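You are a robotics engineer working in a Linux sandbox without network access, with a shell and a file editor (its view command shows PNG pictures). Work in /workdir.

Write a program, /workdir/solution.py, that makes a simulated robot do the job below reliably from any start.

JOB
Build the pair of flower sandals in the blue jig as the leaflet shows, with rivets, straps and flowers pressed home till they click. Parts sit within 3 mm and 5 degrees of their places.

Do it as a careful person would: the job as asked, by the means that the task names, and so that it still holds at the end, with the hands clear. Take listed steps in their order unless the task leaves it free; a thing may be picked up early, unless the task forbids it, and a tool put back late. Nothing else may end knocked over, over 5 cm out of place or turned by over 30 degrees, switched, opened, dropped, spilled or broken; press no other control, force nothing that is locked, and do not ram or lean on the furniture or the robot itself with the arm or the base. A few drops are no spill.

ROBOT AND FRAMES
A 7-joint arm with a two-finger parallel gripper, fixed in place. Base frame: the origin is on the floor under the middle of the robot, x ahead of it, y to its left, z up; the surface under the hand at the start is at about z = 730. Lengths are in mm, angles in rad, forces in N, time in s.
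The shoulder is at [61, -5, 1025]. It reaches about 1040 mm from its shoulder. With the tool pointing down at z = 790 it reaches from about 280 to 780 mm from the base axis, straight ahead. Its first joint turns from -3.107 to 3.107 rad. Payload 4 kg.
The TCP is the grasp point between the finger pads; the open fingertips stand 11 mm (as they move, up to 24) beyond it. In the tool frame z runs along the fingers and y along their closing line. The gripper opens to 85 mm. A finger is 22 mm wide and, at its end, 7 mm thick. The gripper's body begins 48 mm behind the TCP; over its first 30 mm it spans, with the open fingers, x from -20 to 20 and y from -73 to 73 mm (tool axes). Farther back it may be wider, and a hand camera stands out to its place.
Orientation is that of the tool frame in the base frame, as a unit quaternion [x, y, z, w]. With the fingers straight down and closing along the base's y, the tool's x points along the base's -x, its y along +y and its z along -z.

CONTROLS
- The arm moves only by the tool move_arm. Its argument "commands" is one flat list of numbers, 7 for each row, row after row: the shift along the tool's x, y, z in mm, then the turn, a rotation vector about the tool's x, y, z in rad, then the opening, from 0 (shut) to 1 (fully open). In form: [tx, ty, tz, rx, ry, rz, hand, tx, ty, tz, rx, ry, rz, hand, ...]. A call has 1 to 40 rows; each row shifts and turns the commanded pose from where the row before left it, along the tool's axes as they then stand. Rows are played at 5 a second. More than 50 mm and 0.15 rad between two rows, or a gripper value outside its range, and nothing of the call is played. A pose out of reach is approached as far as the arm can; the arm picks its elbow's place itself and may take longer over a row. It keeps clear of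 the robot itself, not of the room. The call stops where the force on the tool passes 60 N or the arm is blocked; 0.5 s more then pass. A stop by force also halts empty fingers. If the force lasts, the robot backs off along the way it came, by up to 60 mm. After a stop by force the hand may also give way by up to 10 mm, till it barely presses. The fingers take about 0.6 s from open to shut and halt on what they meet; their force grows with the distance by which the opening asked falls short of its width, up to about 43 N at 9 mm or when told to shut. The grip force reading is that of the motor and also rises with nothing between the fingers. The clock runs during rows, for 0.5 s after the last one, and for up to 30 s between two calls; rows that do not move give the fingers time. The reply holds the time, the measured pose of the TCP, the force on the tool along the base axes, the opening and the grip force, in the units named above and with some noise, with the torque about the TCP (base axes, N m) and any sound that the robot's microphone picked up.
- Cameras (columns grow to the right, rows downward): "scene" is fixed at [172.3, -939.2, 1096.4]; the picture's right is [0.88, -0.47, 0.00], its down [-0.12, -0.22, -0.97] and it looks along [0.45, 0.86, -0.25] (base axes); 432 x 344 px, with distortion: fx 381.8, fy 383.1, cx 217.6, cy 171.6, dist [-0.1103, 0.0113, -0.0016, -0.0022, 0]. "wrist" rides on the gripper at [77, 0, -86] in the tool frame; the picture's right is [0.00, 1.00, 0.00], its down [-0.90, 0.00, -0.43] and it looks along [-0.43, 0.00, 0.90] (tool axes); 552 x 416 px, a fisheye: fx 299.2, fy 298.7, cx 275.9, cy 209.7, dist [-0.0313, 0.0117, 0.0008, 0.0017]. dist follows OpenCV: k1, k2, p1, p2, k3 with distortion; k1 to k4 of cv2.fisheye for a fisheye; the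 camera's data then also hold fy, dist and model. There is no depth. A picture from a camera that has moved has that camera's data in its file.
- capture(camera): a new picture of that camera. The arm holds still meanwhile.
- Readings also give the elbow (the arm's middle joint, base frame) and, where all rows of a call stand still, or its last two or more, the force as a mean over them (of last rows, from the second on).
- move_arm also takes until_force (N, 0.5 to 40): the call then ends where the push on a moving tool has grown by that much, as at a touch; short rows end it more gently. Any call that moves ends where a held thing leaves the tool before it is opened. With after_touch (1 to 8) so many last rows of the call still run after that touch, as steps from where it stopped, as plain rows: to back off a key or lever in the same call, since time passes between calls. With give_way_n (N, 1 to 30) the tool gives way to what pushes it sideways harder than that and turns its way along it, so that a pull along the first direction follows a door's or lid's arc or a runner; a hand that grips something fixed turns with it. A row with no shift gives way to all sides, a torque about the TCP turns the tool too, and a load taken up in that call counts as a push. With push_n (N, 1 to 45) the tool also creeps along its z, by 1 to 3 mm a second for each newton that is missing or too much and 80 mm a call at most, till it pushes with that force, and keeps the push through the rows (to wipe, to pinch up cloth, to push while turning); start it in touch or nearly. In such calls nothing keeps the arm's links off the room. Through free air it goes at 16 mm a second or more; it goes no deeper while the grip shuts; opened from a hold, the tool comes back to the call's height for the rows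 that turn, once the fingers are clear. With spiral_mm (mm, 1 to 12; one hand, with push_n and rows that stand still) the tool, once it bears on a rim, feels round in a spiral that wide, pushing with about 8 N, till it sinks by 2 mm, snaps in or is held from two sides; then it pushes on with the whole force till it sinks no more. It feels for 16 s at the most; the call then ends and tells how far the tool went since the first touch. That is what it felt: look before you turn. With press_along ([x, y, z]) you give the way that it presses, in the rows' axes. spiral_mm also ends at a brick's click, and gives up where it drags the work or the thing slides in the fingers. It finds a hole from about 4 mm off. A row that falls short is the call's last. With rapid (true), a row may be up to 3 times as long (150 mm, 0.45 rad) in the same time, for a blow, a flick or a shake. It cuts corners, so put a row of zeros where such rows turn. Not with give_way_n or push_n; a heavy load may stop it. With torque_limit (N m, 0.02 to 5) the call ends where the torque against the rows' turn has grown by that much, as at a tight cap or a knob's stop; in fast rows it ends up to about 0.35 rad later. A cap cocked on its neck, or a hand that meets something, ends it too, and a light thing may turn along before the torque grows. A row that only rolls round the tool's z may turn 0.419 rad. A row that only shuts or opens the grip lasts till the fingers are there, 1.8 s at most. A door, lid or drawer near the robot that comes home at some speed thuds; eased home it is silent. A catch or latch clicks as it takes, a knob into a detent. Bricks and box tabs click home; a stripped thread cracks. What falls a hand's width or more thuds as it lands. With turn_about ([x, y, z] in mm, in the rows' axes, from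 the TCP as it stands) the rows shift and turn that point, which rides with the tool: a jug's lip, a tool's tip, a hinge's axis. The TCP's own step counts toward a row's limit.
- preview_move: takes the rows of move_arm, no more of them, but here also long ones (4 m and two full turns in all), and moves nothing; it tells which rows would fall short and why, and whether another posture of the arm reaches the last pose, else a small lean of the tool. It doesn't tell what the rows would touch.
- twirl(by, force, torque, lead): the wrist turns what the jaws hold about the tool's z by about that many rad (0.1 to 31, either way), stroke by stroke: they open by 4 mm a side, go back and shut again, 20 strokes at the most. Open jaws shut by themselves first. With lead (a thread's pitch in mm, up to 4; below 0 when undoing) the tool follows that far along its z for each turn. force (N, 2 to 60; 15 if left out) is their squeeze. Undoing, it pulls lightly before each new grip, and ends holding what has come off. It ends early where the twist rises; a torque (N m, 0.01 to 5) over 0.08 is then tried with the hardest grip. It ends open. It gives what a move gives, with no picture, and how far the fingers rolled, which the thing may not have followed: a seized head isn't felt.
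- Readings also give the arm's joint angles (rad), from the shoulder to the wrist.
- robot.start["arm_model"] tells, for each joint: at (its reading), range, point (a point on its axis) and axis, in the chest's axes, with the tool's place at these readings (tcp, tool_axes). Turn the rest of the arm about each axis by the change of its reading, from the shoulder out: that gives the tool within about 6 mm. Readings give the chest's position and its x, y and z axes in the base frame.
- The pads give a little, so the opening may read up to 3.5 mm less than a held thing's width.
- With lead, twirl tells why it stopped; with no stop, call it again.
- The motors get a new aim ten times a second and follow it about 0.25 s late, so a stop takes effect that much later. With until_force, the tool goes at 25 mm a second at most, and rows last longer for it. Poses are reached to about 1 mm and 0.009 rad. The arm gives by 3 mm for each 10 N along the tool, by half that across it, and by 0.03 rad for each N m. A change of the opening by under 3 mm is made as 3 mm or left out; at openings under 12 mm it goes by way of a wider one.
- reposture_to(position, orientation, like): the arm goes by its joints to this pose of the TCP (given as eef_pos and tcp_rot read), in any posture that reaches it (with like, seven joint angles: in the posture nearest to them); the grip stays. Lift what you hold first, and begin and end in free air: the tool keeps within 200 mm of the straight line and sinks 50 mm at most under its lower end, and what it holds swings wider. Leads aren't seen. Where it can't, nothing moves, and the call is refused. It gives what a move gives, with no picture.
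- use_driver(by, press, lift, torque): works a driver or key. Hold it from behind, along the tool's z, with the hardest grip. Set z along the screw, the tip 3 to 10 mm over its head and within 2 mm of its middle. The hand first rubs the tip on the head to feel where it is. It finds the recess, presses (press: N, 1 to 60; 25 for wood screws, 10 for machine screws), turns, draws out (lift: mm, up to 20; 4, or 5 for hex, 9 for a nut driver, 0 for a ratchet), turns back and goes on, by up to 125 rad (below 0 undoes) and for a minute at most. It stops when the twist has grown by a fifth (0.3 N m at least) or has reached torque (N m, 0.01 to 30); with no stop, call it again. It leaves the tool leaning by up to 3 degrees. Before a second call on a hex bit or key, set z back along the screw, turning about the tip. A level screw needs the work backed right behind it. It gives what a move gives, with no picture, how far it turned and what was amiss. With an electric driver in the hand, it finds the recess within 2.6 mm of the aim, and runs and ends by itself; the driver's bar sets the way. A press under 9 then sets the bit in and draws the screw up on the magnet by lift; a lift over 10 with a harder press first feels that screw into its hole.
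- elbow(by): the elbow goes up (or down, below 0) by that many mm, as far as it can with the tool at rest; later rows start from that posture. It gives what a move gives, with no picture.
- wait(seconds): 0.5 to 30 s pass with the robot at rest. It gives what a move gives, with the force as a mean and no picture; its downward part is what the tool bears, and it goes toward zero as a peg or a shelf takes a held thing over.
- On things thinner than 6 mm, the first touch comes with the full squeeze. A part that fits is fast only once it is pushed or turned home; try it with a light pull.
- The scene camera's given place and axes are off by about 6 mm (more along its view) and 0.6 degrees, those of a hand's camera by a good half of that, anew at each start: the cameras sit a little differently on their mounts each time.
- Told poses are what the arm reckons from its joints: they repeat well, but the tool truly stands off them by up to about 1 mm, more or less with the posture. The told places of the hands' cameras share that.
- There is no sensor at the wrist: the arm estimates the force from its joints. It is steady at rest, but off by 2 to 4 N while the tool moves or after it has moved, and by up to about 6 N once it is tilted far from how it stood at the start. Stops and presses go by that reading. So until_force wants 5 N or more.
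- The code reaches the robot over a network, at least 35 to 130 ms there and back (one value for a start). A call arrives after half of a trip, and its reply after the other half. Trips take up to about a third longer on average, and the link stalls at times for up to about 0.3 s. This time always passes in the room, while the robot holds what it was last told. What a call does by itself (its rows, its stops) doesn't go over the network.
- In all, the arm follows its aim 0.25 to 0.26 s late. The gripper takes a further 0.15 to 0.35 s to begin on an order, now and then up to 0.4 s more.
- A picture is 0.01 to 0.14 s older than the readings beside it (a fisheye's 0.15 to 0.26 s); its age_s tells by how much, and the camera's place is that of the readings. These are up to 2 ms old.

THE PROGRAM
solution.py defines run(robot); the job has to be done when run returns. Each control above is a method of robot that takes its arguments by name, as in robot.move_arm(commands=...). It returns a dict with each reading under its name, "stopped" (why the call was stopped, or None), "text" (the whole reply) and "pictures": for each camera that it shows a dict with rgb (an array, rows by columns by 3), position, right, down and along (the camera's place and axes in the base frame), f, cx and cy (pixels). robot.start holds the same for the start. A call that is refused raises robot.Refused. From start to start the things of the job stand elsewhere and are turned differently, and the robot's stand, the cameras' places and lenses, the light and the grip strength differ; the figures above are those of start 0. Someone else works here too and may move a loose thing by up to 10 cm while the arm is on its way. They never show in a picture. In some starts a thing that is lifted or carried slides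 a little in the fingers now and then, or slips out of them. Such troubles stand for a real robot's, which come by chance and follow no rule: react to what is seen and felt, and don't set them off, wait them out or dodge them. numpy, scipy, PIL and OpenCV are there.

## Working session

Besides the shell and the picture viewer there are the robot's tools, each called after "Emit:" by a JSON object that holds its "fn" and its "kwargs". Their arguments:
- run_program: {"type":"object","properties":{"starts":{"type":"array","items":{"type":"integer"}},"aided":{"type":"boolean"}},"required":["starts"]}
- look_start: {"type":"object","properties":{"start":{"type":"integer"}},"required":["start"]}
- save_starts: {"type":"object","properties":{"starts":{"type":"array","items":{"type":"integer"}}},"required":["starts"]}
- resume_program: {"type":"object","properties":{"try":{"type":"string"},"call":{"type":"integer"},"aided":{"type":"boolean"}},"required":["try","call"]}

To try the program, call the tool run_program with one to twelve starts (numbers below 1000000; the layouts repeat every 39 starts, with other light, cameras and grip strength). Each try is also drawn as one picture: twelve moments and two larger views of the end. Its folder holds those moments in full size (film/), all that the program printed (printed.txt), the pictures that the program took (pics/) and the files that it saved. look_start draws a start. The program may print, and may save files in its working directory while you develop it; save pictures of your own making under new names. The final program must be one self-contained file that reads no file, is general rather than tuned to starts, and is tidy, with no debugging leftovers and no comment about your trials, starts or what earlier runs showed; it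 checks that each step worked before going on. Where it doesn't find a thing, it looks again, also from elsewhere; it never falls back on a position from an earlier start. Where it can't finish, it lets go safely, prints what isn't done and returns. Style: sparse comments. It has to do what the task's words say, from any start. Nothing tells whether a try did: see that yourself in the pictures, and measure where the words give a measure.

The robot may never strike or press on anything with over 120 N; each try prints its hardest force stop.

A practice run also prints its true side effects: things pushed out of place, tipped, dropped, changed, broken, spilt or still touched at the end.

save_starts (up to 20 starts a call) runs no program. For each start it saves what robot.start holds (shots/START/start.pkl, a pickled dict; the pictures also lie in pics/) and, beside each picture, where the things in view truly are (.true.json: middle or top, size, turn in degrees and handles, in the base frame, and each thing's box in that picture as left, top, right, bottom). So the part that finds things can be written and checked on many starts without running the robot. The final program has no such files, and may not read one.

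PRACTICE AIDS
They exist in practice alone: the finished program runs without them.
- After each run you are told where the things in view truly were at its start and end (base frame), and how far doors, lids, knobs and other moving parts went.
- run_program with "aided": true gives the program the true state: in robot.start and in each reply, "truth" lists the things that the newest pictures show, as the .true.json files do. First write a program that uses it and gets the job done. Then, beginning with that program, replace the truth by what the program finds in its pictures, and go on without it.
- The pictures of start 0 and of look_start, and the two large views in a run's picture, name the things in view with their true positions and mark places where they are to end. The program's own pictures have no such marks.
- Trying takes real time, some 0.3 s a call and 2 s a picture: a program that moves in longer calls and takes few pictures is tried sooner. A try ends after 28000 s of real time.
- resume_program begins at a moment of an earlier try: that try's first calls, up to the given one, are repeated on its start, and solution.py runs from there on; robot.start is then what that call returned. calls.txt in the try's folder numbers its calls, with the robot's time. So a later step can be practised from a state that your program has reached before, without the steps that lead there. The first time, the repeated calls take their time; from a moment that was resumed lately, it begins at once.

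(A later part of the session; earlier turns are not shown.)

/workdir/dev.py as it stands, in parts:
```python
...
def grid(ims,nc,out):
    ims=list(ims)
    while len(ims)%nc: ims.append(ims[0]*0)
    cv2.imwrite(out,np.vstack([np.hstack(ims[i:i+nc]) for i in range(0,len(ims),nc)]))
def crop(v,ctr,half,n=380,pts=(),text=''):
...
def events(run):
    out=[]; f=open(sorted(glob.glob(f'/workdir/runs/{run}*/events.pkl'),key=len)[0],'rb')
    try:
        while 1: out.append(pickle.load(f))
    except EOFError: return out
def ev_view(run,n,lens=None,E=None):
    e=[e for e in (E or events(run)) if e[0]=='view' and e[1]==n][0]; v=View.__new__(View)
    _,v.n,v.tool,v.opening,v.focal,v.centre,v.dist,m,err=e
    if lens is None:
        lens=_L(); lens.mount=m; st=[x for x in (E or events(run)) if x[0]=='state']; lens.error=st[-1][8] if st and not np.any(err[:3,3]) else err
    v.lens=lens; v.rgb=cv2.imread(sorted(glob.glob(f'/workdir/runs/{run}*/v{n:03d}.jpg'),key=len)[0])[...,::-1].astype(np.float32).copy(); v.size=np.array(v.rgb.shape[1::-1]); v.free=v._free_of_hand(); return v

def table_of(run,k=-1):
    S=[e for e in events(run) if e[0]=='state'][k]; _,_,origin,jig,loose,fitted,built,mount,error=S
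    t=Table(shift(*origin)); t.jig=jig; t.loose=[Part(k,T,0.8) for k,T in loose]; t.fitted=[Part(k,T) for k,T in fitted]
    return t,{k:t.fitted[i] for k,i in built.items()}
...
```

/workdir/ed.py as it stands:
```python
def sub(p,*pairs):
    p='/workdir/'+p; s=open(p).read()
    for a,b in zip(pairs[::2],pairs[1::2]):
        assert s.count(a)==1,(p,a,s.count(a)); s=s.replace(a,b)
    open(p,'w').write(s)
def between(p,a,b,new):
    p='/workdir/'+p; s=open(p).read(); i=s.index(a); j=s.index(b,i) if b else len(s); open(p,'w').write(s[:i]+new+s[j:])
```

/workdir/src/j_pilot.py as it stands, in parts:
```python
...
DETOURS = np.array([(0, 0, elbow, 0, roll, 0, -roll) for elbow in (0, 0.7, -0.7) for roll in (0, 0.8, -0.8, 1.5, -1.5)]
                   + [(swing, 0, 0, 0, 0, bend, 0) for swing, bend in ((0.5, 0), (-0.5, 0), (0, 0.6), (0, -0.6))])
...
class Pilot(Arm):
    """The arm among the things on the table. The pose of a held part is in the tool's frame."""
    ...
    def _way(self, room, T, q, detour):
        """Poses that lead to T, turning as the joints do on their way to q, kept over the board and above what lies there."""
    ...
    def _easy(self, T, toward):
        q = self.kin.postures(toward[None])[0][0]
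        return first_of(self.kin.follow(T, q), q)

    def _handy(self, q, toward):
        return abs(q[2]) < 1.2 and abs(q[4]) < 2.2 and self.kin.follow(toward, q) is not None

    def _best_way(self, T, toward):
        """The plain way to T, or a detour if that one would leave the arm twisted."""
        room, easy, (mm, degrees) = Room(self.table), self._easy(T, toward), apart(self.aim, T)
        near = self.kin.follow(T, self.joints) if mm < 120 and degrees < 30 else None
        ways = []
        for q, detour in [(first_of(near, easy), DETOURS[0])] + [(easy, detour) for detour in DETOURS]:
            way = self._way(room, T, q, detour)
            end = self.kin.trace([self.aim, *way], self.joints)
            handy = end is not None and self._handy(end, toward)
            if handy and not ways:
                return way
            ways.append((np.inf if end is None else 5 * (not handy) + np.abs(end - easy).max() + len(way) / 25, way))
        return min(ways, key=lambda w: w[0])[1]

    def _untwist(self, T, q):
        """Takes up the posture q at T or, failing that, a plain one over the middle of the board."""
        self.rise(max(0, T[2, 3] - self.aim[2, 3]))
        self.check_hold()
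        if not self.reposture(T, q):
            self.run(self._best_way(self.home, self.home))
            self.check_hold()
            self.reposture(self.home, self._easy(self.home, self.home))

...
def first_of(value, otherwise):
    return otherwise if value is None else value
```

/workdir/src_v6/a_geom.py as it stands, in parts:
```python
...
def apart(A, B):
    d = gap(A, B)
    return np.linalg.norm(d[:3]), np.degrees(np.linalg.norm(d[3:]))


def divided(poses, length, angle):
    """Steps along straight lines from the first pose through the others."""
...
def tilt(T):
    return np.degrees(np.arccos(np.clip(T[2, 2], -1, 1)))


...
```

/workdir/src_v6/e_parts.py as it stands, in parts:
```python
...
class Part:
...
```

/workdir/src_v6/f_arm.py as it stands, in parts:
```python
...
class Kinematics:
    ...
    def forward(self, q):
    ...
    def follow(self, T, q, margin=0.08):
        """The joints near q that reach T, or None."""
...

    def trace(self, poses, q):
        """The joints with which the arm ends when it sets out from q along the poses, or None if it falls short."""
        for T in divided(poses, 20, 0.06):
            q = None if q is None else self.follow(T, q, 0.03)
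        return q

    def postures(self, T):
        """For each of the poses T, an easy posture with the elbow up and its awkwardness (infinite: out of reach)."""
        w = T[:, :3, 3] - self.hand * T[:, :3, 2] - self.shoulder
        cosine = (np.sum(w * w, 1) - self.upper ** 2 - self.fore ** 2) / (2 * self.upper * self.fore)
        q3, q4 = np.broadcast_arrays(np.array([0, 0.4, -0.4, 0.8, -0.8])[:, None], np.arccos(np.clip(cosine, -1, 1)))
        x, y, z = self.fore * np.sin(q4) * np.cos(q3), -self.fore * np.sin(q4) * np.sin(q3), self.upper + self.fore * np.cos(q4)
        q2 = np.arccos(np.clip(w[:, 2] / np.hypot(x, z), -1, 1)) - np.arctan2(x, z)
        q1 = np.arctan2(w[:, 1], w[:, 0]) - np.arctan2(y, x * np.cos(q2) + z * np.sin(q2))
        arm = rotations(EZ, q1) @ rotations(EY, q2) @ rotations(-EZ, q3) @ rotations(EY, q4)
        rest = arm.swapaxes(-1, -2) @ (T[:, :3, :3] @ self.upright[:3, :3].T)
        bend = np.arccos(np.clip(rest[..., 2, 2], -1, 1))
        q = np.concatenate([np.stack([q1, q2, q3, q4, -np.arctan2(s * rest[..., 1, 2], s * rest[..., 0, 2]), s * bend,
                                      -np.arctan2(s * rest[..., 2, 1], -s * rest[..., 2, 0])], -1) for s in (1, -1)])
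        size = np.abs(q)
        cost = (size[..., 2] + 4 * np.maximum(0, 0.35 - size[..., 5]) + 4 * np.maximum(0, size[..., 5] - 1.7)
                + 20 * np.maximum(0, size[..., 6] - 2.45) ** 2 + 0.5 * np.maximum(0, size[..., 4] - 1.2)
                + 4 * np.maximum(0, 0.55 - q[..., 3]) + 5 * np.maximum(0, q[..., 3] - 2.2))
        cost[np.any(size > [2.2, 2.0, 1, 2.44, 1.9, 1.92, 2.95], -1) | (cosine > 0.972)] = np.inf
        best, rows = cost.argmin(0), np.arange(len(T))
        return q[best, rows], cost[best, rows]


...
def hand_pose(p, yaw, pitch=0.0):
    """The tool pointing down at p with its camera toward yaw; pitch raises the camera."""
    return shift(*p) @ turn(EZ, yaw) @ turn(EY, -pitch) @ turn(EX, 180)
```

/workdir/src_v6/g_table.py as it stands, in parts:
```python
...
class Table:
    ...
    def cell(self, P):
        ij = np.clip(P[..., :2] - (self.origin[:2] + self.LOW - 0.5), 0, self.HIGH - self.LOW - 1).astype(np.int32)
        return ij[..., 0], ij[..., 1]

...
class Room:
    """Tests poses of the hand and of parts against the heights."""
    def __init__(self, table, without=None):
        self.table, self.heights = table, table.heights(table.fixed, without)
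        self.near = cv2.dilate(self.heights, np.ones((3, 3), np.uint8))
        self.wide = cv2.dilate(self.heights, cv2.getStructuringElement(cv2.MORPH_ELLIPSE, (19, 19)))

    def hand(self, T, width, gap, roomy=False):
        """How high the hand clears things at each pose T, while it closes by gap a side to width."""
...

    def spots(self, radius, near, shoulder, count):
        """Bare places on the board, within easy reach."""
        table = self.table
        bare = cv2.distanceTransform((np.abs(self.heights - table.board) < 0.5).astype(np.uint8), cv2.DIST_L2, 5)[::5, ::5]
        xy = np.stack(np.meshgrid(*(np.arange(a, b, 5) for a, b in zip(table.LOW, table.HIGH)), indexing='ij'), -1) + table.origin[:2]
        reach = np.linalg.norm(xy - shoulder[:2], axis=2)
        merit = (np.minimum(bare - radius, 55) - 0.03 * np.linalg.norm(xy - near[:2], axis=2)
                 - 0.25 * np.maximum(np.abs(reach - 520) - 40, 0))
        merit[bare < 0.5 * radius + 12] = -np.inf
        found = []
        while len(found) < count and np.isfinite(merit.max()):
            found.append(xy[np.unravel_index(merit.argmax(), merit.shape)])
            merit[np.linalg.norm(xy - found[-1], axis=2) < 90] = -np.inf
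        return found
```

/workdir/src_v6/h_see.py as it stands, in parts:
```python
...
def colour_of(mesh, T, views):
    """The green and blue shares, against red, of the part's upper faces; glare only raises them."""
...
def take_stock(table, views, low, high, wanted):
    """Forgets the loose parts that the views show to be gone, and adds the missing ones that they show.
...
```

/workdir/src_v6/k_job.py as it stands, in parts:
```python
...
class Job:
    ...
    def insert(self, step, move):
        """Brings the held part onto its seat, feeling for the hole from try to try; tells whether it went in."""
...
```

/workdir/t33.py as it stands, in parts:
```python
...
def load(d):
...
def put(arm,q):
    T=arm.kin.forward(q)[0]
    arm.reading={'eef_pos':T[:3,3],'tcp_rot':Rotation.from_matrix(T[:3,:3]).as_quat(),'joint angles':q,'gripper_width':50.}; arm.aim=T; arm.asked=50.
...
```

```bash
cd /workdir && cat dbg.py lim.py mkres.py build.py; cat t34.py t35.py; cat dev.py
```

```text
import pickle as _pk, time as _time, os as _os
np.set_printoptions(precision=1, suppress=True, linewidth=200)
_LOG = []; _T0 = _time.time(); _S = {'arm': None, 'pic': 0, 'calls': 0}
def note(*a):
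    arm = _S['arm']; t = arm.reading.get('time', 0) if arm else 0
    with open('log.txt', 'a') as f: print('%4.0f c%d' % (t, _S['calls']), *a, file=f)
def ps(T): return '%s y%.1f t%.1f' % (T[:3, 3], heading(T[:3, 0]), tilt(T))
def hs(T): return '%s yaw %.0f pitch %.0f' % (T[:3, 3], heading(T[:3, 0]), np.degrees(np.arcsin(T[2, 0])))
def ds(A, B):
    d = gap(A, B); return '%s %s' % (d[:3], np.degrees(d[3:]))
class _Robot:
    def __init__(s, r): s._r = r
    def __getattr__(s, n):
        v = getattr(s._r, n)
        if n in ('start', 'Refused') or not callable(v): return v
        def call(**k):
            try: out = v(**k)
            except s._r.Refused as e:
                note('      ! REFUSED', n, {a: np.array2string(np.array(b), precision=2) for a, b in k.items() if a != 'commands'}, str(e)[:400]); raise
            _S['calls'] += 1
            if 'force' in out and out['force'][2] > _S.get('most', [0, 0, 99])[2]: _S['most'] = np.array(out['force'])
            if n == 'capture': _S['truth'] = out.get('truth')
            with open('moves.txt', 'a') as f:
                if 'eef_pos' in out:
                    T = pose(out['eef_pos'], Rotation.from_quat(out['tcp_rot']).as_matrix())
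                    print(_S['calls'], '%.1f' % out['time'], n, len(k.get('commands', ())) // 7, {a: b for a, b in k.items() if a != 'commands'} or '', hs(T), 'F', np.array(out['force']), 'w', out['gripper_width'], out['gripper_force'], 'q', np.array2string(np.array(out['joint angles']), precision=2), out['stopped'] or '', file=f)
            extra = [l for l in out['text'].split('\n') if l.split(':')[0] not in ('time', 'eef_pos', 'tcp_rot', 'force', 'moment', 'gripper_width', 'gripper_force', 'joint angles', 'elbow', 'chest position', 'chest axes', 'mean force', 'taken', 'truth', 'stops so far', 'hardest press of base, trunk or arm so far') and not l.startswith('joints allow') and 'as much as was asked' not in l and l.strip()]
            if extra or n not in ('move_arm', 'capture'): note('      !', n, [e[:170] for e in extra])
            return out
        return call
def _wrap(cls, name, after=None, before=None):
    f = getattr(cls, name) if cls else globals()[name]
    def g(*a, **k):
        b = before(*a, **k) if before else None
        r = f(*a, **k)
        if after: after(r, b, *a, **k)
        return r
    if cls: setattr(cls, name, g)
    else: globals()[name] = g
def _looked(v, b, arm):
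    _S['pic'] += 1; v.n = _S['pic']
    cv2.imwrite('v%03d.jpg' % v.n, np.clip(v.rgb[..., ::-1], 0, 255).astype(np.uint8), [1, 96])
    _pk.dump(('truth', v.n, _S.get('truth')), open('events.pkl', 'ab'))
    _pk.dump(('view', v.n, v.tool, v.opening, v.focal, v.centre, v.dist, arm.lens.mount, arm.lens.error), open('events.pkl', 'ab'))
def _truth(key, T):
    """true minus believed, for the nearest thing of that name"""
    name = {'rivet': 'sole rivet', 'cushion': 'heel cushion', 'flower': 'flower button'}.get(key[0]) or {1: 'left ', -1: 'right ', 0: ''}[key[1]] + key[0]
    c = apply(T, MESHES[key].centre); near = [t for t in _S.get('truth') or [] if t['name'] == name and np.linalg.norm(t['centre'] - c) < 40]
    if not near: return ''
    t = min(near, key=lambda t: np.linalg.norm(t['centre'] - c)); n = KINDS[key[0]].turns
    return 'TRUE %s yaw %.0f tilt %d/%.0f' % (t['centre'] - c, (((t['yaw'] + 90 - heading(T[:3, 0])) * n + 180) % 360 - 180) / max(n, 1), t['tilt'], tilt(T))
def ev(tag, key, T, views, score): _pk.dump(('fit', tag, key, T, [v.n for v in views], score), open('events.pkl', 'ab'))
def state(job): _pk.dump(('state', _S['calls'], job.table.origin, job.table.jig, [(p.key, p.pose) for p in job.table.loose], [(p.key, p.pose) for p in job.table.fitted], {k: job.table.fitted.index(p) for k, p in job.built.items() if p in job.table.fitted}, job.arm.lens.mount, job.arm.lens.error), open('events.pkl', 'ab'))
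_wrap(Arm, 'look', _looked)
_wrap(Job, 'find_work', lambda r, b, j: note('jig', ps(j.table.jig), 'lens', j.arm.lens.error[:3, 3]))
_wrap(Job, 'feel_jig', lambda r, b, j: note('felt', r))
_wrap(Job, 'refind_jig', lambda r, b, j: note('REFIND jig', ps(j.table.jig)))
def _stock(r, b, table, views, low, high, wanted=None):
    note('stock v%d' % views[0].n, wanted[0] if len(wanted) == 1 else 'ALL', 'gone', [(p.key, p.centre.round()) for p in b if p not in table.loose], 'new', ['%s %s t%.0f %.2f' % (p.key, p.centre.round(), tilt(p.pose), p.score) for p in table.loose if p not in b], 'missing', [k for k in MESHES if table.missing(k)])
    for p in table.loose:
        if p not in b: ev('stock', p.key, p.pose, best_views(views, p.centre), p.score)
_wrap(None, 'take_stock', _stock, lambda table, *a, **k: list(table.loose))
def _refit(r, b, table, part, views):
    note('  refit v%d' % views[-1].n, part.key, ('%.2f %s moved %s' % (r.score, ps(r.pose), ds(part.pose, r.pose))) if r else 'NOT SEEN', _truth(part.key, (r or part).pose)); ev('refit', part.key, (r or part).pose, views, r.score if r else 0)
_wrap(None, 'refit', _refit)
_wrap(Job, 'do', None, lambda j, s: (note('== STEP', s, 'q', j.arm.joints, 'wall %.0f' % (_time.time() - _T0)), state(j)))
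_wrap(Job, 'pick', lambda r, b, *a: r or note('  REPLAN'), lambda j, p, m, pl: note(' pick', p.key, 'final' if m.final else 'rough' if m.rough else 'stage', hs(p.pose @ m.grasp), 'w%.0f g%.0f' % (m.width, m.gap), '->', hs(m.target @ m.grasp)))
_wrap(Job, 'drag', None, lambda j, p, t, o, w: note(' DRAG', p.key, hs(t), w, 'open %.0f' % o))
def _waylog(r, b, a, T, toward):
    e = a.kin.trace([a.aim, *r], a.joints); e = 'None' if e is None else np.array2string(e, precision=2)
    with open('moves.txt', 'a') as f: print('   way to', hs(T), 'pred', e, 'n', len(r), 'tried', _S['ways'], 'top %.0f' % max(P[2, 3] for P in r), file=f)
    if _S['ways'] > 1: note('      DETOUR from', a.joints, 'pred', e)
_wrap(Pilot, '_way', lambda *a: _S.update(ways=_S['ways'] + 1))
_wrap(Pilot, '_best_way', _waylog, lambda *a: _S.update(ways=0))
_wrap(Job, 'put_back', None, lambda j: note(' PUT BACK'))
_wrap(Pilot, 'take', lambda r, b, a, p, m: note('  grip %.1f of %.1f f%.0f' % (a.opening, m.width, a.reading['gripper_force']), 'off', ds(inv(m.grasp), a.held.pose)))
_wrap(Pilot, 'lower', lambda r, b, a, T, step=5, force=6: note('  lower f%d left %.1f %s F%s xy%s w%.1f' % (force, r, 'STOP' if a.reading['stopped'] else '', a.force, (a.tool - T)[:2, 3], a.opening)))
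_wrap(Arm, 'settle', lambda r, b, a, T, *k: note('  settle', ds(T, a.tool)))
_wrap(None, 'likeliest', lambda r, b, stops, sunk: stops and note('  PECK', np.array(stops[-1]), 'sunk %.1f' % sunk, '->', r))
_Fit = Fit; _FITS = []
class Fit(_Fit):
    def __init__(s, mesh, T, views, *a, **k):
        super().__init__(mesh, T, views, *a, **k); s.mesh, s.start = mesh, T; _FITS.append(s); del _FITS[:-12]
def _held(r, b, j, v):
    p = j.arm.held; note('  held v%d' % v.n, r, ' '.join('%.2f' % f.score for f in _FITS), ds(b, p.pose), _truth(p.key, v.tool @ p.pose)); ev('held', p.key, v.tool @ p.pose, [v], max(f.score for f in _FITS)); ev('prior', p.key, b, [], v.n)
_wrap(Job, 'measure_held', _held, lambda j, v: (_FITS.clear(), j.arm.held.pose)[1])
def _work(r, b, j, v, s):
    note('  work v%d' % v.n, *['%.2f/%.2f %s' % (f.score, f.share, ds(f.start, f.pose)) for f in _FITS]); ev('jig', None, _FITS[0].pose, [v], _FITS[0].score)
    if len(_FITS) > 1: ev('below', j.built[s.below, s.side].key, _FITS[1].pose, [v], _FITS[1].score)
    _S['v'] = v
_wrap(Job, 'measure_work', _work, lambda *a: _FITS.clear())
def _insp(r, b, j, s, p):
    f = max(_FITS[-2:] if p.key[1] else _FITS[-1:], key=lambda f: f.score)
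    note('  seated', r, '%.2f/%.2f' % (f.score, f.share), np.array(p.misfit(j.seat(s))), _truth(p.key, p.pose)); ev('seated', p.key, f.pose, [_S['v']], f.score)
_wrap(Job, 'inspect', _insp)
_wrap(Job, 'press', lambda r, b, j, p, seat, f: note('  press', f, 'met', r, 'snaps', j.arm.snaps))
_wrap(Pilot, 'push', lambda r, b, a, f, idle, floor: note('  pushed', _S['most'], 'height %.1f' % (a.tool[2, 3] - floor - 7), 'then', a.force - idle, 'snaps', a.snaps, 'w', a.opening, a.squeeze), lambda *a: _S.update(most=np.zeros(3)))
_N = {'trouble': []}
def _tr(s, what, place, part=None): note(' TROUBLE', what, np.array(place).round()); _N['trouble'].append(what.replace('the ', ''))
_wrap(Trouble, '__init__', None, _tr)
_run = run
def run(robot):
    r = _Robot(robot); init = Job.__init__
    def mine(j, robot): init(j, robot); _S['arm'] = j.arm; _S['job'] = j
    Job.__init__ = mine
    try: (globals().get('custom') or _run)(r)
    except Exception:
        import traceback; note(traceback.format_exc()); print(traceback.format_exc()[-400:])
    j = _S['job']
    try: state(j); j.arm.asked = 85; j.arm.view(j.table.jig[:3, 3] + (0, 0, 20), 200, 0, 25)
    except Exception: pass
    print('fitted', len(j.table.fitted), 't %.0f wall %.0f' % (j.arm.reading['time'], _time.time() - _T0), _N['trouble'])
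_li = Lens.__init__
def _lens(s, start):
    if 'wrist' in (start.get('pictures') or {}): return _li(s, start)
    s.mount, s.error = np.eye(4), np.eye(4)
Lens.__init__ = _lens
_tries = [0]
def _limit(j, step, hunt):
    _tries[0] += 1
    if _tries[0] > _N.get('most', 99) + 1.5 * len(j.table.fitted) or len(step.shunned) > _N.get('each', 99): raise GiveUp('dev limit')
_wrap(Job, 'try_step', None, _limit)
_N.update(most=22, each=7)
# python3 mkres.py run call  -> res.py: restore(job) gives the state logged at or before that call
import sys,pickle,base64,glob
f=open(f'/workdir/runs/{sys.argv[1]}/events.pkl','rb'); E=[]
try:
    while 1: E.append(pickle.load(f))
except EOFError: pass
S=[e for e in E if e[0]=='state' and e[1]<=int(sys.argv[2])][-1]
import numpy as np
def plain(x):
    if isinstance(x,np.ndarray): return x.tolist()
    if isinstance(x,(list,tuple)): return type(x)(plain(y) for y in x)
    if isinstance(x,dict): return {k:plain(v) for k,v in x.items()}
    return x
print('state at call',S[1],'fitted',len(S[5]))
open('/workdir/res.py','w').write(f'_ST = {plain(S)!r}\n'+'''
def restore(robot):
    job = Job(robot); _, _, origin, jig, loose, fitted, built, mount, error = _ST
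    job.arm.lens.mount, job.arm.lens.error = np.array(mount), np.array(error)
    job.set_table(shift(*origin)); job.table.jig = np.array(jig)
    job.table.loose = [Part(k, np.array(T), 0.8) for k, T in loose]; job.table.fitted = [Part(k, np.array(T)) for k, T in fitted]
    job.built = {k: job.table.fitted[i] for k, i in built.items()}
    return job
def go_on(robot, count=99):
    job = restore(robot); steps = leaflet()[len(job.table.fitted):][:count]
    try:
        while steps:
            job.do(steps[0]); steps.pop(0)
    except (GiveUp, Trouble) as why: print('Stopped', why)
    job.stand_clear()
''')
import sys,glob
s='\n\n\n'.join(open(f).read().strip('\n') for f in sorted(glob.glob('/workdir/src/*.py')))+'\n'
for f in sys.argv[1:]: s+='\n'+open(f).read()
open('/workdir/solution.py','w').write(s.rstrip()+'\n')
from t33 import *
arm=S.Pilot(R); rng=np.random.default_rng(0); n=0; rows=[]
calls=[0]; w0=S.Pilot._way
def cw(*a): calls[0]+=1; return w0(*a)
S.Pilot._way=cw
for d in sorted(glob.glob('runs/032_*'))+['runs/036_start36','runs/030_start23','runs/031_start23']:
    t,P=load(d); arm.table=t
    hard=[q for p in P for q in p if q[5]<0.2 or abs(q[2])>1.1]
    pairs=[p for p in P if min(p[0][5],p[1][5])<0.3]
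    for k in range(8 if hard else 0):
        a,b=hard[rng.integers(len(hard))],P[rng.integers(len(P))][1]; pairs.append((a,b) if k%2 else (b,a))
    if '036' in d: pairs+=[(np.array([0.398, 1.059, 1.208, 0.206, 1.637, -1.674, -3.074]),p[1]) for p in P]
    for q0,q1 in pairs:
        put(arm,q0); T=arm.kin.forward(q1)[0]
        if not np.isfinite(arm.kin.postures(T[None])[1][0]): continue
        calls[0]=0; t0=time.process_time(); way=arm._best_way(T,T); dt=time.process_time()-t0; e=arm.kin.trace([arm.aim]+way,q0)
        ok=e is not None and arm._handy(e,T)
        rows.append((calls[0]>1,ok,len(way),max(w[2,3] for w in way)-max(T[2,3],arm.aim[2,3]),dt))
        if not ok: print(d[5:],q0,arm._easy(T,T),e)
rows=np.array(rows); print(len(rows),'detours',rows[:,0].sum(),'ok',rows[:,1].sum())
for m in (0,1): print(m,np.percentile(rows[rows[:,0]==m][:,2:],[50,90,100],axis=0).T)
put(arm,np.array([0.398, 1.059, 1.208, 0.206, 1.637, -1.674, -3.074])); arm.table=load('runs/036_start36')[0]; way=arm._best_way(arm.home,arm.home); print(len(way),arm.kin.trace([arm.aim]+way,arm.joints))
from t33 import *
arm=S.Pilot(R); kin=arm.kin
T,P,_=kin.forward(np.array([0.4,1.94,1.66,1.16,-0.25,1.31,-1.31])); print(P[[1,3,5]],T[:3,3],T[:3,2],kin.upper,kin.fore,kin.hand)
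out=[]
for d in sorted(glob.glob('runs/03[012]_*')+glob.glob('runs/040_*')):
    t,_=load(d); room=S.Room(t)
    Q=[np.array(list(map(float,re.search(r' q \[([^]]*)\]',l).group(1).split()))) for l in open(d+'/moves.txt') if l[0]!=' ']
    c=[]
    for q in Q[::2]:
        P=kin.forward(q)[1]; L=np.linspace(P[3],P[5],7); c.append((L[:,2]-t.origin[2]).min())
    out.append('%s:%.0f'%(d[5:].replace('start',''),min(c)))
print(*out)
import glob,pickle,sys,os,json,time
def srcs(upto='z'):
    return [f for f in sorted(glob.glob('/workdir/src/*.py')) if os.path.basename(f)[0]<=upto]
for f in srcs(os.environ.get('UPTO','z')): exec(compile(open(f).read(),f,'exec'))
def start_of(s): return pickle.load(open(f'/workdir/shots/{s}/start.pkl','rb'))
def pkl_view(f,lens,opening=85.3):
    d=pickle.load(open(f,'rb')); return View(d['pictures']['wrist'],lens,d.get('opening',opening))
def grid(ims,nc,out):
    ims=list(ims)
    while len(ims)%nc: ims.append(ims[0]*0)
    cv2.imwrite(out,np.vstack([np.hstack(ims[i:i+nc]) for i in range(0,len(ims),nc)]))
def crop(v,ctr,half,n=380,pts=(),text=''):
    c=v.project(np.array(ctr,float)); D=np.linalg.norm(ctr-v.camera[:3,3]); h=half/D*v.focal[0]; k=n/2/h
    M=np.array([[-k,0,n/2+k*c[0]],[0,-k,n/2+k*c[1]]])
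    im=cv2.warpAffine(np.clip(v.rgb,0,255).astype(np.uint8)[...,::-1],M,(n,n),flags=cv2.INTER_CUBIC)
    for uv,col in pts:
        for q in np.asarray(uv).reshape(-1,2)@M[:,:2].T+M[:,2]:
            if np.abs(q).max()<3000: cv2.circle(im,(int(q[0]*16),int(q[1]*16)),16,col,-1,cv2.LINE_AA,4)
    cv2.putText(im,text,(4,16),0,.5,(0,255,255),1)
    return im
def outline(v,mesh,T):
    i,_,_=mesh.edges_from(apply(inv(T),v.camera[:3,3])); uv=v.project(apply(T,mesh.P[i])); return uv[v.shows(uv)]
np.set_printoptions(precision=2,suppress=True,linewidth=170)

RUNS={s:f'/workdir/runs/{"010" if s<5 else "011"}_start{s}' for s in [0,2,3,4]+list(range(5,17))}
def load_run(s):
    L=Lens(pickle.load(open(RUNS[s]+'/start.pkl','rb'))); D=[pickle.load(open(f'{RUNS[s]}/v{n}.pkl','rb')) for n in range(1,14)]
    truth={}
    for d in D:
        for t in d['truth']: truth[t['name'],tuple(t['centre'])]=t
    return L,[View(d['pictures']['wrist'],L,d['opening']) for d in D],list(truth.values())
def load_cal(s):
    L,V,truth=load_run(s); L.error,J=pickle.load(open('/workdir/cal.pkl','rb'))[s]
    for v in V: v.free=v._free_of_hand()
    return L,V,truth,J
def tname(k): return {'rivet':'sole rivet','cushion':'heel cushion','flower':'flower button'}.get(k[0]) or {1:'left ',-1:'right ',0:''}[k[1]]+k[0]

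class _L: pass
def events(run):
    out=[]; f=open(sorted(glob.glob(f'/workdir/runs/{run}*/events.pkl'),key=len)[0],'rb')
    try:
        while 1: out.append(pickle.load(f))
    except EOFError: return out
def ev_view(run,n,lens=None,E=None):
    e=[e for e in (E or events(run)) if e[0]=='view' and e[1]==n][0]; v=View.__new__(View)
    _,v.n,v.tool,v.opening,v.focal,v.centre,v.dist,m,err=e
    if lens is None:
        lens=_L(); lens.mount=m; st=[x for x in (E or events(run)) if x[0]=='state']; lens.error=st[-1][8] if st and not np.any(err[:3,3]) else err
    v.lens=lens; v.rgb=cv2.imread(sorted(glob.glob(f'/workdir/runs/{run}*/v{n:03d}.jpg'),key=len)[0])[...,::-1].astype(np.float32).copy(); v.size=np.array(v.rgb.shape[1::-1]); v.free=v._free_of_hand(); return v

def table_of(run,k=-1):
    S=[e for e in events(run) if e[0]=='state'][k]; _,_,origin,jig,loose,fitted,built,mount,error=S
    t=Table(shift(*origin)); t.jig=jig; t.loose=[Part(k,T,0.8) for k,T in loose]; t.fitted=[Part(k,T) for k,T in fitted]
    return t,{k:t.fitted[i] for k,i in built.items()}
def hs(T): return '%s yaw %.0f pitch %.0f' % (T[:3, 3], heading(T[:3, 0]), np.degrees(np.arcsin(T[2, 0])))
```

```bash
cd /workdir && cat t33.py; grep -h "heard" runs/040_start101/log.txt | sed 's/hardest press[^]]*//' | cut -c1-150 | tail -32; for d in runs/032_* runs/040_*; do echo -n "$(basename $d) $(grep -o 'snap' <(grep heard $d/log.txt) | wc -l)/$(grep -o 'pop' <(grep heard $d/log.txt) | wc -l)  "; done
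```

```text
import pickle,glob,numpy as np,sys,re,time,itertools
sys.path.insert(0,'/workdir')
import solution as S
from scipy.spatial.transform import Rotation
np.set_printoptions(precision=2,suppress=True,linewidth=200)
st=pickle.load(open(sorted(glob.glob('shots/*/start.pkl'))[0],'rb'))
class R: start=st
def load(d):
    E=[];f=open(d+'/events.pkl','rb')
    try:
        while 1:E.append(pickle.load(f))
    except EOFError:pass
    s=[e for e in E if e[0]=='state']; s=s[min(14,len(s)-1)]
    t=S.Table(S.shift(*s[2])); t.jig=s[3]; t.loose=[S.Part(k,T) for k,T in s[4]]; t.fitted=[S.Part(k,T) for k,T in s[5]]
    L=[(int(l.split()[3]),'{' in l,np.array(list(map(float,re.search(r' q \[([^]]*)\]',l).group(1).split())))) for l in open(d+'/moves.txt') if l[0]!=' ']
    return t,[(a[2],b[2]) for a,b in zip(L,L[1:]) if b[0]>=7 and not b[1]]
def put(arm,q):
    T=arm.kin.forward(q)[0]
    arm.reading={'eef_pos':T[:3,3],'tcp_rot':Rotation.from_matrix(T[:3,:3]).as_quat(),'joint angles':q,'gripper_width':50.}; arm.aim=T; arm.asked=50.
if __name__=='__main__':
    arm=S.Pilot(R); rng=np.random.default_rng(0); print(arm.kin.limits.T)
    D=[np.zeros(7)]+[np.array([0,0,a,0,b,c,-b*e]) for a in (0,.7,-.7) for b in (0,.8,-.8) for c in (0,) for e in (1,) if a or b]+[np.array([0,0,0,0,b,c,-b]) for b,c in ((1.5,0),(-1.5,0),(0,.6),(0,-.6))]+[np.array([a,b,0,c,0,0,0]) for a,b,c in ((.5,0,0),(-.5,0,0),(0,-.3,.4))]
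    rows=[]
    for d in sorted(glob.glob('runs/032_*'))+['runs/036_start36','runs/030_start23','runs/031_start23']:
        t,P=load(d); arm.table=t; room=S.Room(t)
        hard=[q for p in P for q in p if q[5]<0.2 or abs(q[2])>1.1]
        pairs=[p for p in P if min(p[0][5],p[1][5])<0.3]
        for k in range(8 if hard else 0):
            a,b=hard[rng.integers(len(hard))],P[rng.integers(len(P))][1]; pairs.append((a,b) if k%2 else (b,a))
        if '036' in d: pairs+=[(np.array([0.398, 1.059, 1.208, 0.206, 1.637, -1.674, -3.074]),p[1]) for p in P]
        for q0,q1 in pairs:
            put(arm,q0); T=arm.kin.forward(q1)[0]; q,c=arm.kin.postures(T[None]); q=S.first_of(arm.kin.follow(T,q[0]),q[0])
            if not np.isfinite(c[0]): continue
            res=[]
            for k,dd in enumerate(D):
                way=arm._way(room,T,q,dd); e=arm.kin.trace([arm.aim]+way,q0)
                res.append((9 if e is None else abs(e[2]),9 if e is None else abs(e[6]),max(np.hypot(*w[:2,3]) for w in way),max(w[2,3] for w in way),max(w[0,3] for w in way)-t.origin[0]))
                if k==0 and res[0][0]<1.2: break
            rows.append((d,q0,q,res))
    pickle.dump((D,rows),open('/tmp/rows.pkl','wb'))
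    bad=[r for r in rows if len(r[3])>1]; print(len(rows),'bad',len(bad))
    ok=np.array([[x[0]<1.2 for x in r[3]] for r in bad]); print('none',(~ok.any(1)).sum(), 'direct None',sum(r[3][0][0]==9 for r in bad))
    for dd,o in zip(D,ok.T): print(dd,o.sum())
    for r,o in zip(bad,ok):
        if not o.any(): print(r[0][5:],r[1],r[2],np.array([x[0] for x in r[3]]).min())
 349 c276       ! move_arm ['heard: snap']
 401 c316       ! move_arm ['heard: snap']
 435 c348       ! move_arm ['heard: snap']
 469 c379       ! move_arm ['heard: snap']
 506 c411       ! move_arm ['heard: snap']
 546 c443       ! move_arm ['heard: snap']
 614 c491       ! move_arm ['heard: snap']
 661 c526       ! move_arm ['heard: snap']
 739 c576       ! move_arm ['heard: snap']
 763 c590       ! move_arm ['the forearm leant on something, up to 61 N', 'heard: pop, pop', ']
1106 c914       ! move_arm ['heard: snap', ']
1141 c945       ! move_arm ['heard: snap', ']
1177 c979       ! move_arm ['heard: snap', ']
032_start40 13/1  032_start42 12/0  032_start44 12/0  032_start45 12/0  032_start47 12/0  032_start48 12/0  032_start49 12/0  032_start55 12/0  032_start62 12/0  032_start65 12/0  032_start80 12/0  032_start92 12/0  040_start101 12/2  040_start102 12/0  040_start103 12/0  040_start105 12/0  040_start108 9/0  040_start114 12/0  040_start89 14/2  040_start90 12/0  040_start91 12/0  040_start93 12/0  040_start97 12/0  040_start99 9/0  
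```

```bash
cd /workdir && grep -n "DETOUR" runs/040_*/log.txt | cut -c1-170; grep -n -B3 -A6 "^588 " runs/040_start101/moves.txt | cut -c1-220
```

```text
runs/040_start101/log.txt:251: 684 c538       DETOUR from [ 0.4  0.8  1.   2.3  1.4 -1.   2.4] pred [-0.64  1.33  0.1   0.91 -0.82  1.72  2.52]
runs/040_start101/log.txt:274: 755 c588       DETOUR from [-0.   1.3  0.7  1.1 -0.6  1.9  0.2] pred [ 0.81  1.25  1.17  1.74 -0.57  0.73 -1.22]
runs/040_start101/log.txt:276: 763 c589       DETOUR from [ 0.4  1.9  1.7  1.2 -0.3  1.3 -1.3] pred [ 0.79  1.21  1.11  1.73 -0.49  0.7  -1.29]
runs/040_start105/log.txt:167: 434 c351       DETOUR from [-0.1  1.2 -1.2  1.1 -2.2 -1.5  2.2] pred [ 0.32  0.94 -0.02  1.13 -0.04  1.23 -0.34]
runs/040_start108/log.txt:282: 848 c646       DETOUR from [ 0.2  1.3 -0.5  0.   0.5  1.8 -0.3] pred None
runs/040_start114/log.txt:1:  15 c9       DETOUR from [ 0.8  0.9  0.9  1.6 -0.7  1.1  0.6] pred [ 1.    0.91  1.15  1.45 -0.77  1.28 -1.  ]
runs/040_start114/log.txt:5:  57 c36       DETOUR from [ 1.3 -0.2  1.1  2.4  0.3  0.7 -0.3] pred [ 0.02  0.14  0.71  2.17 -0.17  0.66  0.19]
runs/040_start114/log.txt:232: 678 c508       DETOUR from [ 0.   0.9 -0.2  2.2  1.4 -0.9  0. ] pred [ 0.89  0.77  0.03  1.56 -0.02  0.81 -2.42]
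runs/040_start90/log.txt:216: 588 c484       DETOUR from [ 1.9  1.1  0.5  2.2  1.1  0.7 -3.1] pred None
runs/040_start90/log.txt:222: 613 c497       DETOUR from [ 1.3  1.1 -0.2  2.2 -1.7 -1.3 -0.3] pred [ 0.37  1.3   0.09  0.36 -0.21  1.8  -0.37]
runs/040_start93/log.txt:226: 630 c495       DETOUR from [-0.1  0.7 -0.5  1.5  0.4  1.  -0.5] pred [-0.94  1.14  0.51  1.97  1.93 -1.62  0.11]
runs/040_start93/log.txt:230: 649 c505       DETOUR from [-1.   1.1  0.4  2.   1.9 -1.5  0.1] pred [-0.04  0.99 -0.11  1.08  0.08  1.43 -0.07]
runs/040_start93/log.txt:310: 882 c680       DETOUR from [-1.3  1.1 -0.6  2.2  1.3 -0.5  0.2] pred [-0.34  0.65 -0.1   1.89  0.11  0.61  0.17]
runs/040_start97/log.txt:175: 505 c388       DETOUR from [ 0.2  1.4  0.1  0.2 -0.2  2.  -0.2] pred None
runs/040_start97/log.txt:202: 590 c446       DETOUR from [ 0.6  0.9 -0.3  1.8 -1.5 -0.7 -2.3] pred [-0.68  1.25 -0.31  1.   -0.45  1.4   2.26]
578-585 751.5 move_arm 1  [474.5 -81.8 792. ] yaw -27 pitch -46 F [3.7 0.  1.8] w 65.2 0.0 q [ 0.    1.25  0.73  1.06 -0.61  1.88  0.23] 
579-586 753.2 move_arm 6 {'until_force': 8} [474.8 -81.7 762.1] yaw -27 pitch -46 F [ 3.1 -0.2  1.4] w 65.2 0.1 q [-0.01  1.29  0.71  1.04 -0.63  1.84  0.23] 
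580-587 754.4 move_arm 1  [474.8 -81.6 762.4] yaw -27 pitch -46 F [ 3.  -0.1  1.6] w 49.2 21.5 q [-0.01  1.29  0.71  1.04 -0.63  1.84  0.23] 
581:588 755.4 move_arm 2  [474.6 -82.1 776.4] yaw -27 pitch -46 F [ 3.4 -0.6  0.6] w 49.2 22.1 q [-0.01  1.27  0.71  1.05 -0.62  1.86  0.23] 
582-   way to [ 544.8 -115.5  776.6] yaw -90 pitch 40 pred [ 0.81  1.25  1.17  1.74 -0.57  0.73 -1.22] n 38 tried 20 top 905
583-589 763.1 move_arm 38  [ 507.4 -349.   869.6] yaw -14 pitch 69 F [-0.5 -1.5 -0.8] w 49.2 22.0 q [ 0.4   1.94  1.66  1.16 -0.25  1.31 -1.31] stopped in row 24: the arm was blocked (forearm on something outside); the c
584-   way to [ 544.8 -115.5  776.6] yaw -90 pitch 40 pred [ 0.79  1.21  1.11  1.73 -0.49  0.7  -1.29] n 22 tried 20 top 947
585-590 766.5 move_arm 22  [ 500.9 -348.2  889.1] yaw -0 pitch 73 F [ 0.  -0.1 -0.4] w 49.2 21.5 q [ 0.39  1.95  1.69  1.17 -0.23  1.33 -1.39] stopped in row 4: the arm was blocked (forearm on something outside); the com
586-591 767.2 move_arm 1  [ 500.6 -348.5  889.8] yaw -0 pitch 73 F [-0.2 -0.1 -1.1] w 49.2 21.0 q [ 0.39  1.95  1.69  1.17 -0.23  1.33 -1.39] 
587-592 772.5 reposture_to 0 {'position': [544.806313167108, -115.50282471982769, 886.5564475045784], 'orientation': [0.666634595264771, -0.6635298049941671, 0.24266488095437266, 0.23757160990315693], 'like': [0.16155033
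```

```bash
cd /workdir && cat > /tmp/e.py <<'EOF'
import sys; sys.path.insert(0,'/workdir')
from ed import *
between('src/f_arm.py','    def trace(self','    def postures(','''    def trace(self, poses, q):
        """The postures that the arm passes when it sets out from q along the poses, and whether it gets to their end."""
        passed = [q]
        for T in divided(poses, 20, 0.06):
            if (q := self.follow(T, q, 0.03)) is None:
                return passed, False
            passed.append(q)
        return passed, True

    def forearm(self, postures):
        return np.concatenate([np.linspace(*self.forward(q)[1][[3, 5]], 8) for q in postures])

''')
sub('src/g_table.py','''cv2.MORPH_ELLIPSE, (19, 19)))
''','''cv2.MORPH_ELLIPSE, (19, 19)))
        self.broad = cv2.dilate(self.heights, np.ones((85, 85), np.uint8))
''','''    def spots(self, radius''','''    def link(self, P):
        """How high a link of the arm clears things, with its axis through the points P."""
        return np.min(P[:, 2] - self.broad[self.table.cell(P)]) - 55

    def spots(self, radius''')
between('src/j_pilot.py','    def _best_way(self','    def _untwist(','''    def _best_way(self, T, toward):
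        """The plain way to T, or a detour if that one would leave the arm twisted; no way that brings the forearm low."""
        room, easy, (mm, degrees) = Room(self.table), self._easy(T, toward), apart(self.aim, T)
        near = self.kin.follow(T, self.joints) if mm < 120 and degrees < 30 else None
        lowest, ways = min(room.link(self.kin.forearm([self.joints, easy])) - 5, 20), [(np.inf, [])]
        for k, (q, detour) in enumerate([(first_of(near, easy), DETOURS[0])] + [(easy, detour) for detour in DETOURS]):
            way = self._way(room, T, q, detour)
            passed, arrives = self.kin.trace([self.aim, *way], self.joints)
            if room.link(self.kin.forearm(passed)) < lowest:
                continue
            handy = arrives and self._handy(passed[-1], toward)
            if handy and not k:
                return way
            strain = np.abs(passed[-1] - easy).max() + np.abs(passed)[:, 2].max() + len(way) / 25
            ways.append((5 * (not handy) + strain if arrives else 99, way))
        return min(ways, key=lambda w: w[0])[1]

''')
EOF
python3 /tmp/e.py; cat ed.py; grep -n "trace" src/*.py dbg.py; sed -n '/def trace/,/def postures/p' src/f_arm.py
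```

```text
def sub(p,*pairs):
    p='/workdir/'+p; s=open(p).read()
    for a,b in zip(pairs[::2],pairs[1::2]):
        assert s.count(a)==1,(p,a,s.count(a)); s=s.replace(a,b)
    open(p,'w').write(s)
def between(p,a,b,new):
    p='/workdir/'+p; s=open(p).read(); i=s.index(a); j=s.index(b,i) if b else len(s); open(p,'w').write(s[:i]+new+s[j:])
src/f_arm.py:37:    def trace(self, poses, q):
src/j_pilot.py:82:            passed, arrives = self.kin.trace([self.aim, *way], self.joints)
dbg.py:70:    e = a.kin.trace([a.aim, *r], a.joints); e = 'None' if e is None else np.array2string(e, precision=2)
dbg.py:108:        import traceback; note(traceback.format_exc()); print(traceback.format_exc()[-400:])
    def trace(self, poses, q):
        """The postures that the arm passes when it sets out from q along the poses, and whether it gets to their end."""
        passed = [q]
        for T in divided(poses, 20, 0.06):
            if (q := self.follow(T, q, 0.03)) is None:
                return passed, False
            passed.append(q)
        return passed, True

    def forearm(self, postures):
        return np.concatenate([np.linspace(*self.forward(q)[1][[3, 5]], 8) for q in postures])

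    def postures(self, T):
```

```bash
cd /workdir && cat > /tmp/e.py <<'EOF'
import sys; sys.path.insert(0,'/workdir')
from ed import *
sub('src/j_pilot.py','''            if room.link(self.kin.forearm(passed)) < lowest:
''','''            if room.link(self.kin.forearm(passed)) < lowest or (k and not arrives):
''')
sub('dbg.py',"e = a.kin.trace([a.aim, *r], a.joints); e = 'None' if e is None else np.array2string(e, precision=2)","e, ok = a.kin.trace([a.aim, *r], a.joints); e = np.array2string(e[-1], precision=2) + ' low %.0f' % Room(a.table).link(a.kin.forearm(e)) if ok and r else 'None' if r else 'NOWAY'",
"max(P[2, 3] for P in r)","max(P[2, 3] for P in r or [a.aim])")
EOF
python3 /tmp/e.py; python3 build.py; cat > t36.py <<'EOF'
from t33 import *
arm=S.Pilot(R); rng=np.random.default_rng(0); n=0; rows=[]
calls=[0]; w0=S.Pilot._way
def cw(*a): calls[0]+=1; return w0(*a)
S.Pilot._way=cw
def one(q0,T,toward=None):
    put(arm,q0); calls[0]=0; t0=time.process_time(); way=arm._best_way(T,T); dt=time.process_time()-t0; e,ok=arm.kin.trace([arm.aim]+way,q0)
    ok=bool(way) and ok and arm._handy(e[-1],T)
    return (calls[0]>1,ok,len(way),max(w[2,3] for w in way or [T])-max(T[2,3],arm.aim[2,3]),dt,S.Room(arm.table).link(arm.kin.forearm(e)),np.abs(e)[:,2].max()),e[-1]
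arm.table=load('runs/040_start101')[0]
E=[];f=open('runs/040_start101/events.pkl','rb')
try:
    while 1:E.append(pickle.load(f))
except EOFError:pass
s=[e for e in E if e[0]=='state' and e[1]<=588][-1]; arm.table.loose=[S.Part(k,T) for k,T in s[4]]; arm.table.fitted=[S.Part(k,T) for k,T in s[5]]
print('touching', S.Room(arm.table).link(arm.kin.forearm([np.array([0.4,1.94,1.66,1.16,-0.25,1.31,-1.31])])))
print(one(np.array([-0.01,1.27,0.71,1.05,-0.62,1.86,0.23]),S.hand_pose((544.8,-115.5,776.6),-90,40)))
for d in sorted(glob.glob('runs/032_*'))[:6]+sorted(glob.glob('runs/040_*'))+['runs/036_start36']:
    t,P=load(d); arm.table=t
    hard=[q for p in P for q in p if q[5]<0.2 or abs(q[2])>1.1]
    pairs=[p for p in P if min(p[0][5],p[1][5])<0.3]+P[::10]
    for k in range(6 if hard else 0):
        a,b=hard[rng.integers(len(hard))],P[rng.integers(len(P))][1]; pairs.append((a,b) if k%2 else (b,a))
    for q0,q1 in pairs:
        T=arm.kin.forward(q1)[0]
        if not np.isfinite(arm.kin.postures(T[None])[1][0]): continue
        r,e=one(q0,T); rows.append(r)
        if not r[1]: print(d[5:],q0,arm._easy(T,T),e,r[2])
rows=np.array(rows); print(len(rows),'detours',rows[:,0].sum(),'ok',rows[:,1].sum())
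for m in (0,1): print(m,np.percentile(rows[rows[:,0]==m][:,2:],[0,5,50,90,100],axis=0).T)
EOF
time python3 t36.py
```

```text
touching -23.119543127564043
((True, np.False_, 17, np.float64(23.1149288823417), 3.078790916, np.float64(150.39351948381614), np.float64(1.3585481017568373)), array([ 0.86,  1.39,  1.36,  1.73, -0.82,  0.88, -1.02]))
040_start101 [ 0.4   1.94  1.66  1.16 -0.25  1.31 -1.31] [ 0.05  1.42  0.4   1.15  1.04  1.67 -2.18] [ 0.39  1.96  1.7   1.17 -0.24  1.33 -1.38] 2
418 detours 22.0 ok 417.0
0 [[  2.     7.    13.    24.    43.  ]
 [  0.     0.     2.66  49.39  98.51]
 [  0.11   0.15   0.2    0.25   0.33]
 [ 87.72 119.53 258.9  317.82 424.5 ]
 [  0.01   0.12   0.63   1.02   1.37]]
1 [[  2.    13.1   26.    46.1   55.  ]
 [  0.     0.    16.65  56.06  72.84]
 [  2.12   2.51   3.11   4.36   4.65]
 [-20.19  73.42 132.45 244.42 274.42]
 [  0.22   0.23   0.86   1.26   1.7 ]]
real	2m45.952s
user	3m36.818s
sys	0m0.688s
```

```bash
cd /workdir && grep -n "stock\|TROUBLE\|STEP" runs/040_start108/log.txt | tail -12 | cut -c1-260; cat sv.py; python3 sv.py 400 3 040_108:114,115,116:45 2>&1 | tail -3
```

```text
338:1688 c1118 stock v255 ('toe strap', 0) gone [] new [] missing [('toe strap', 0)]
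339:1702 c1127 stock v258 ('toe strap', 0) gone [] new [] missing [('toe strap', 0)]
340:1718 c1136 stock v261 ('toe strap', 0) gone [] new [] missing [('toe strap', 0)]
341:1737 c1145 stock v264 ('toe strap', 0) gone [] new [] missing [('toe strap', 0)]
342:1752 c1154 stock v267 ('toe strap', 0) gone [] new [] missing [('toe strap', 0)]
343:1766 c1163 stock v270 ('toe strap', 0) gone [] new [] missing [('toe strap', 0)]
344:1784 c1172 stock v273 ('toe strap', 0) gone [] new [] missing [('toe strap', 0)]
345:1797 c1181 stock v276 ('toe strap', 0) gone [] new [] missing [('toe strap', 0)]
346:1806 c1190 stock v279 ('toe strap', 0) gone [] new [] missing [('toe strap', 0)]
347:1819 c1199 stock v282 ('toe strap', 0) gone [] new [] missing [('toe strap', 0)]
348:1830 c1208 stock v285 ('toe strap', 0) gone [] new [] missing [('toe strap', 0)]
349:1841 c1217 stock v288 ('toe strap', 0) gone [] new [] missing [('toe strap', 0)]
# python3 sv.py size ncols run:n[,n..][:half] ...   overlays of the logged fits
from dev import *
ims=[]; size=int(sys.argv[1])
COL={'held':(255,0,0),'jig':(0,255,0),'below':(0,0,255),'seated':(255,0,255),'refit':(255,0,0),'stock':(255,0,0)}
for a in sys.argv[3:]:
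    run,ns,*half=a.split(':'); run=run.replace('_','_start')+'/'; run=run[:-1]; E=pickle_events=None
    d=glob.glob(f'/workdir/runs/{run}')[0]; E=[]; f=open(d+'/events.pkl','rb')
    try:
        while 1: E.append(pickle.load(f))
    except EOFError: pass
    for n in map(int,ns.split(',')):
        v=ev_view(run,n,None,E); F=[e for e in E if e[0]=='fit' and n in e[4]]; F=[e for e in F if e[1] not in ('jig','below')]+[e for e in F if e[1] in ('jig','below')]
        pts=[(outline(v,MESHES[e[2]] if e[2] else JIG,e[3])[::1+(e[1] in ('jig','below'))],COL[e[1]]) for e in F if not os.environ.get('BARE')]
        if F: m=MESHES[F[0][2]] if F[0][2] else JIG; ctr=apply(F[0][3],m.centre); h=m.radius*1.15+10
        else: ctr=apply(v.camera,(0,0,200)); h=130
        ims.append(crop(v,ctr,float(half[0]) if half else h,size,pts,f'{run[4:]} v{n} '+(f'{F[0][1]} {F[0][5]:.2f}' if F else '')))
grid(ims,int(sys.argv[2]),'/tmp/m.png')
```

```bash
cd /workdir && grep -n "stock v114" -B8 -A2 runs/040_start108/log.txt | cut -c1-220; cat > t37.py <<'EOF'
from dev import *
run='040_start108'; E=events(run); S=[e for e in E if e[0]=='state']; k=max(i for i,s in enumerate(S) if s[1]<=682)
t,b=table_of(run,k); V=[ev_view(run,n,None,E) for n in (114,115,116)]
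print([(p.key,p.centre) for p in t.loose])
c=np.array([521,-38,756.]); t.loose=[p for p in t.loose if p.name!='toe strap']
grid([crop(v,c,45,400) for v in V],3,'/tmp/m.png')
j0=judge; out=[]
def judge(key,T,views,spread,sigmas=(3,2,1.5,1.2),screens=(),off_colour=0.7):
    p=j0(key,T,views,spread,sigmas,screens,1.0); out.append((p.score,p,colour_of(p.mesh,p.pose,views))); return p
take_stock(t,V,c[:2]-130,c[:2]+130,[('toe strap',0)])
print([(p.key,p.centre,p.score,tilt(p.pose)) for p in t.loose])
for s,p,col in sorted(out,key=lambda o:-o[0])[:8]: print('%.2f'%s,p.centre,'%.0f'%tilt(p.pose),col)
EOF
python3 t37.py
```

```text
293- 873 c670   press 47 met True snaps 1
294- 873 c670 == STEP right toe strap q [ 0.1  1.2 -0.5  0.4  0.5  1.6 -0.3] wall 1662
295- 873 c670  pick ('toe strap', 0) stage [583.  -34.9 761.9] yaw -51 pitch 48 w49 g8 -> [564.9 -29.5 763.8] yaw 90 pitch -40
296- 885 c676   refit v113 ('toe strap', 0) 0.71 [598.5 -53.9 746.9] y-51.6 t85.9 moved [-0.1 -0.   0.7] [ 1.4  1.4 -0.7] 
297- 887 c678   lower f8 left 0.3  F[0.4 1.8 3.9] xy[-1.  -0.5] w64.8
298- 888 c679   grip 49.2 of 49.1 f30 off [-0.1 -1.4  0.4] [0.5 0.2 0.2]
299- 889 c681       ! move_arm ['stopped in row 10: the held thing left the tool; the commanded pose is now the measured one']
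300- 894 c682  TROUBLE the part left the fingers [534. -34. 781.]
301: 906 c693 stock v114 ('toe strap', 0) gone [] new [] missing [('toe strap', 0)]
302- 940 c717 stock v117 ALL gone [] new [] missing [('toe strap', 0)]
303- 995 c741 stock v125 ALL gone [] new [] missing [('toe strap', 0)]
[(('toe strap', 0), array([586.75, -39.35, 746.86])), (('flower', 0), array([472.31, 127.98, 743.19])), (('flower', 0), array([ 579.88, -150.98,  743.83]))]
[(('flower', 0), array([472.31, 127.98, 743.19]), 0.8, np.float64(3.461832091207473)), (('flower', 0), array([ 579.88, -150.98,  743.83]), 0.8, np.float64(2.1913674788842847))]
```

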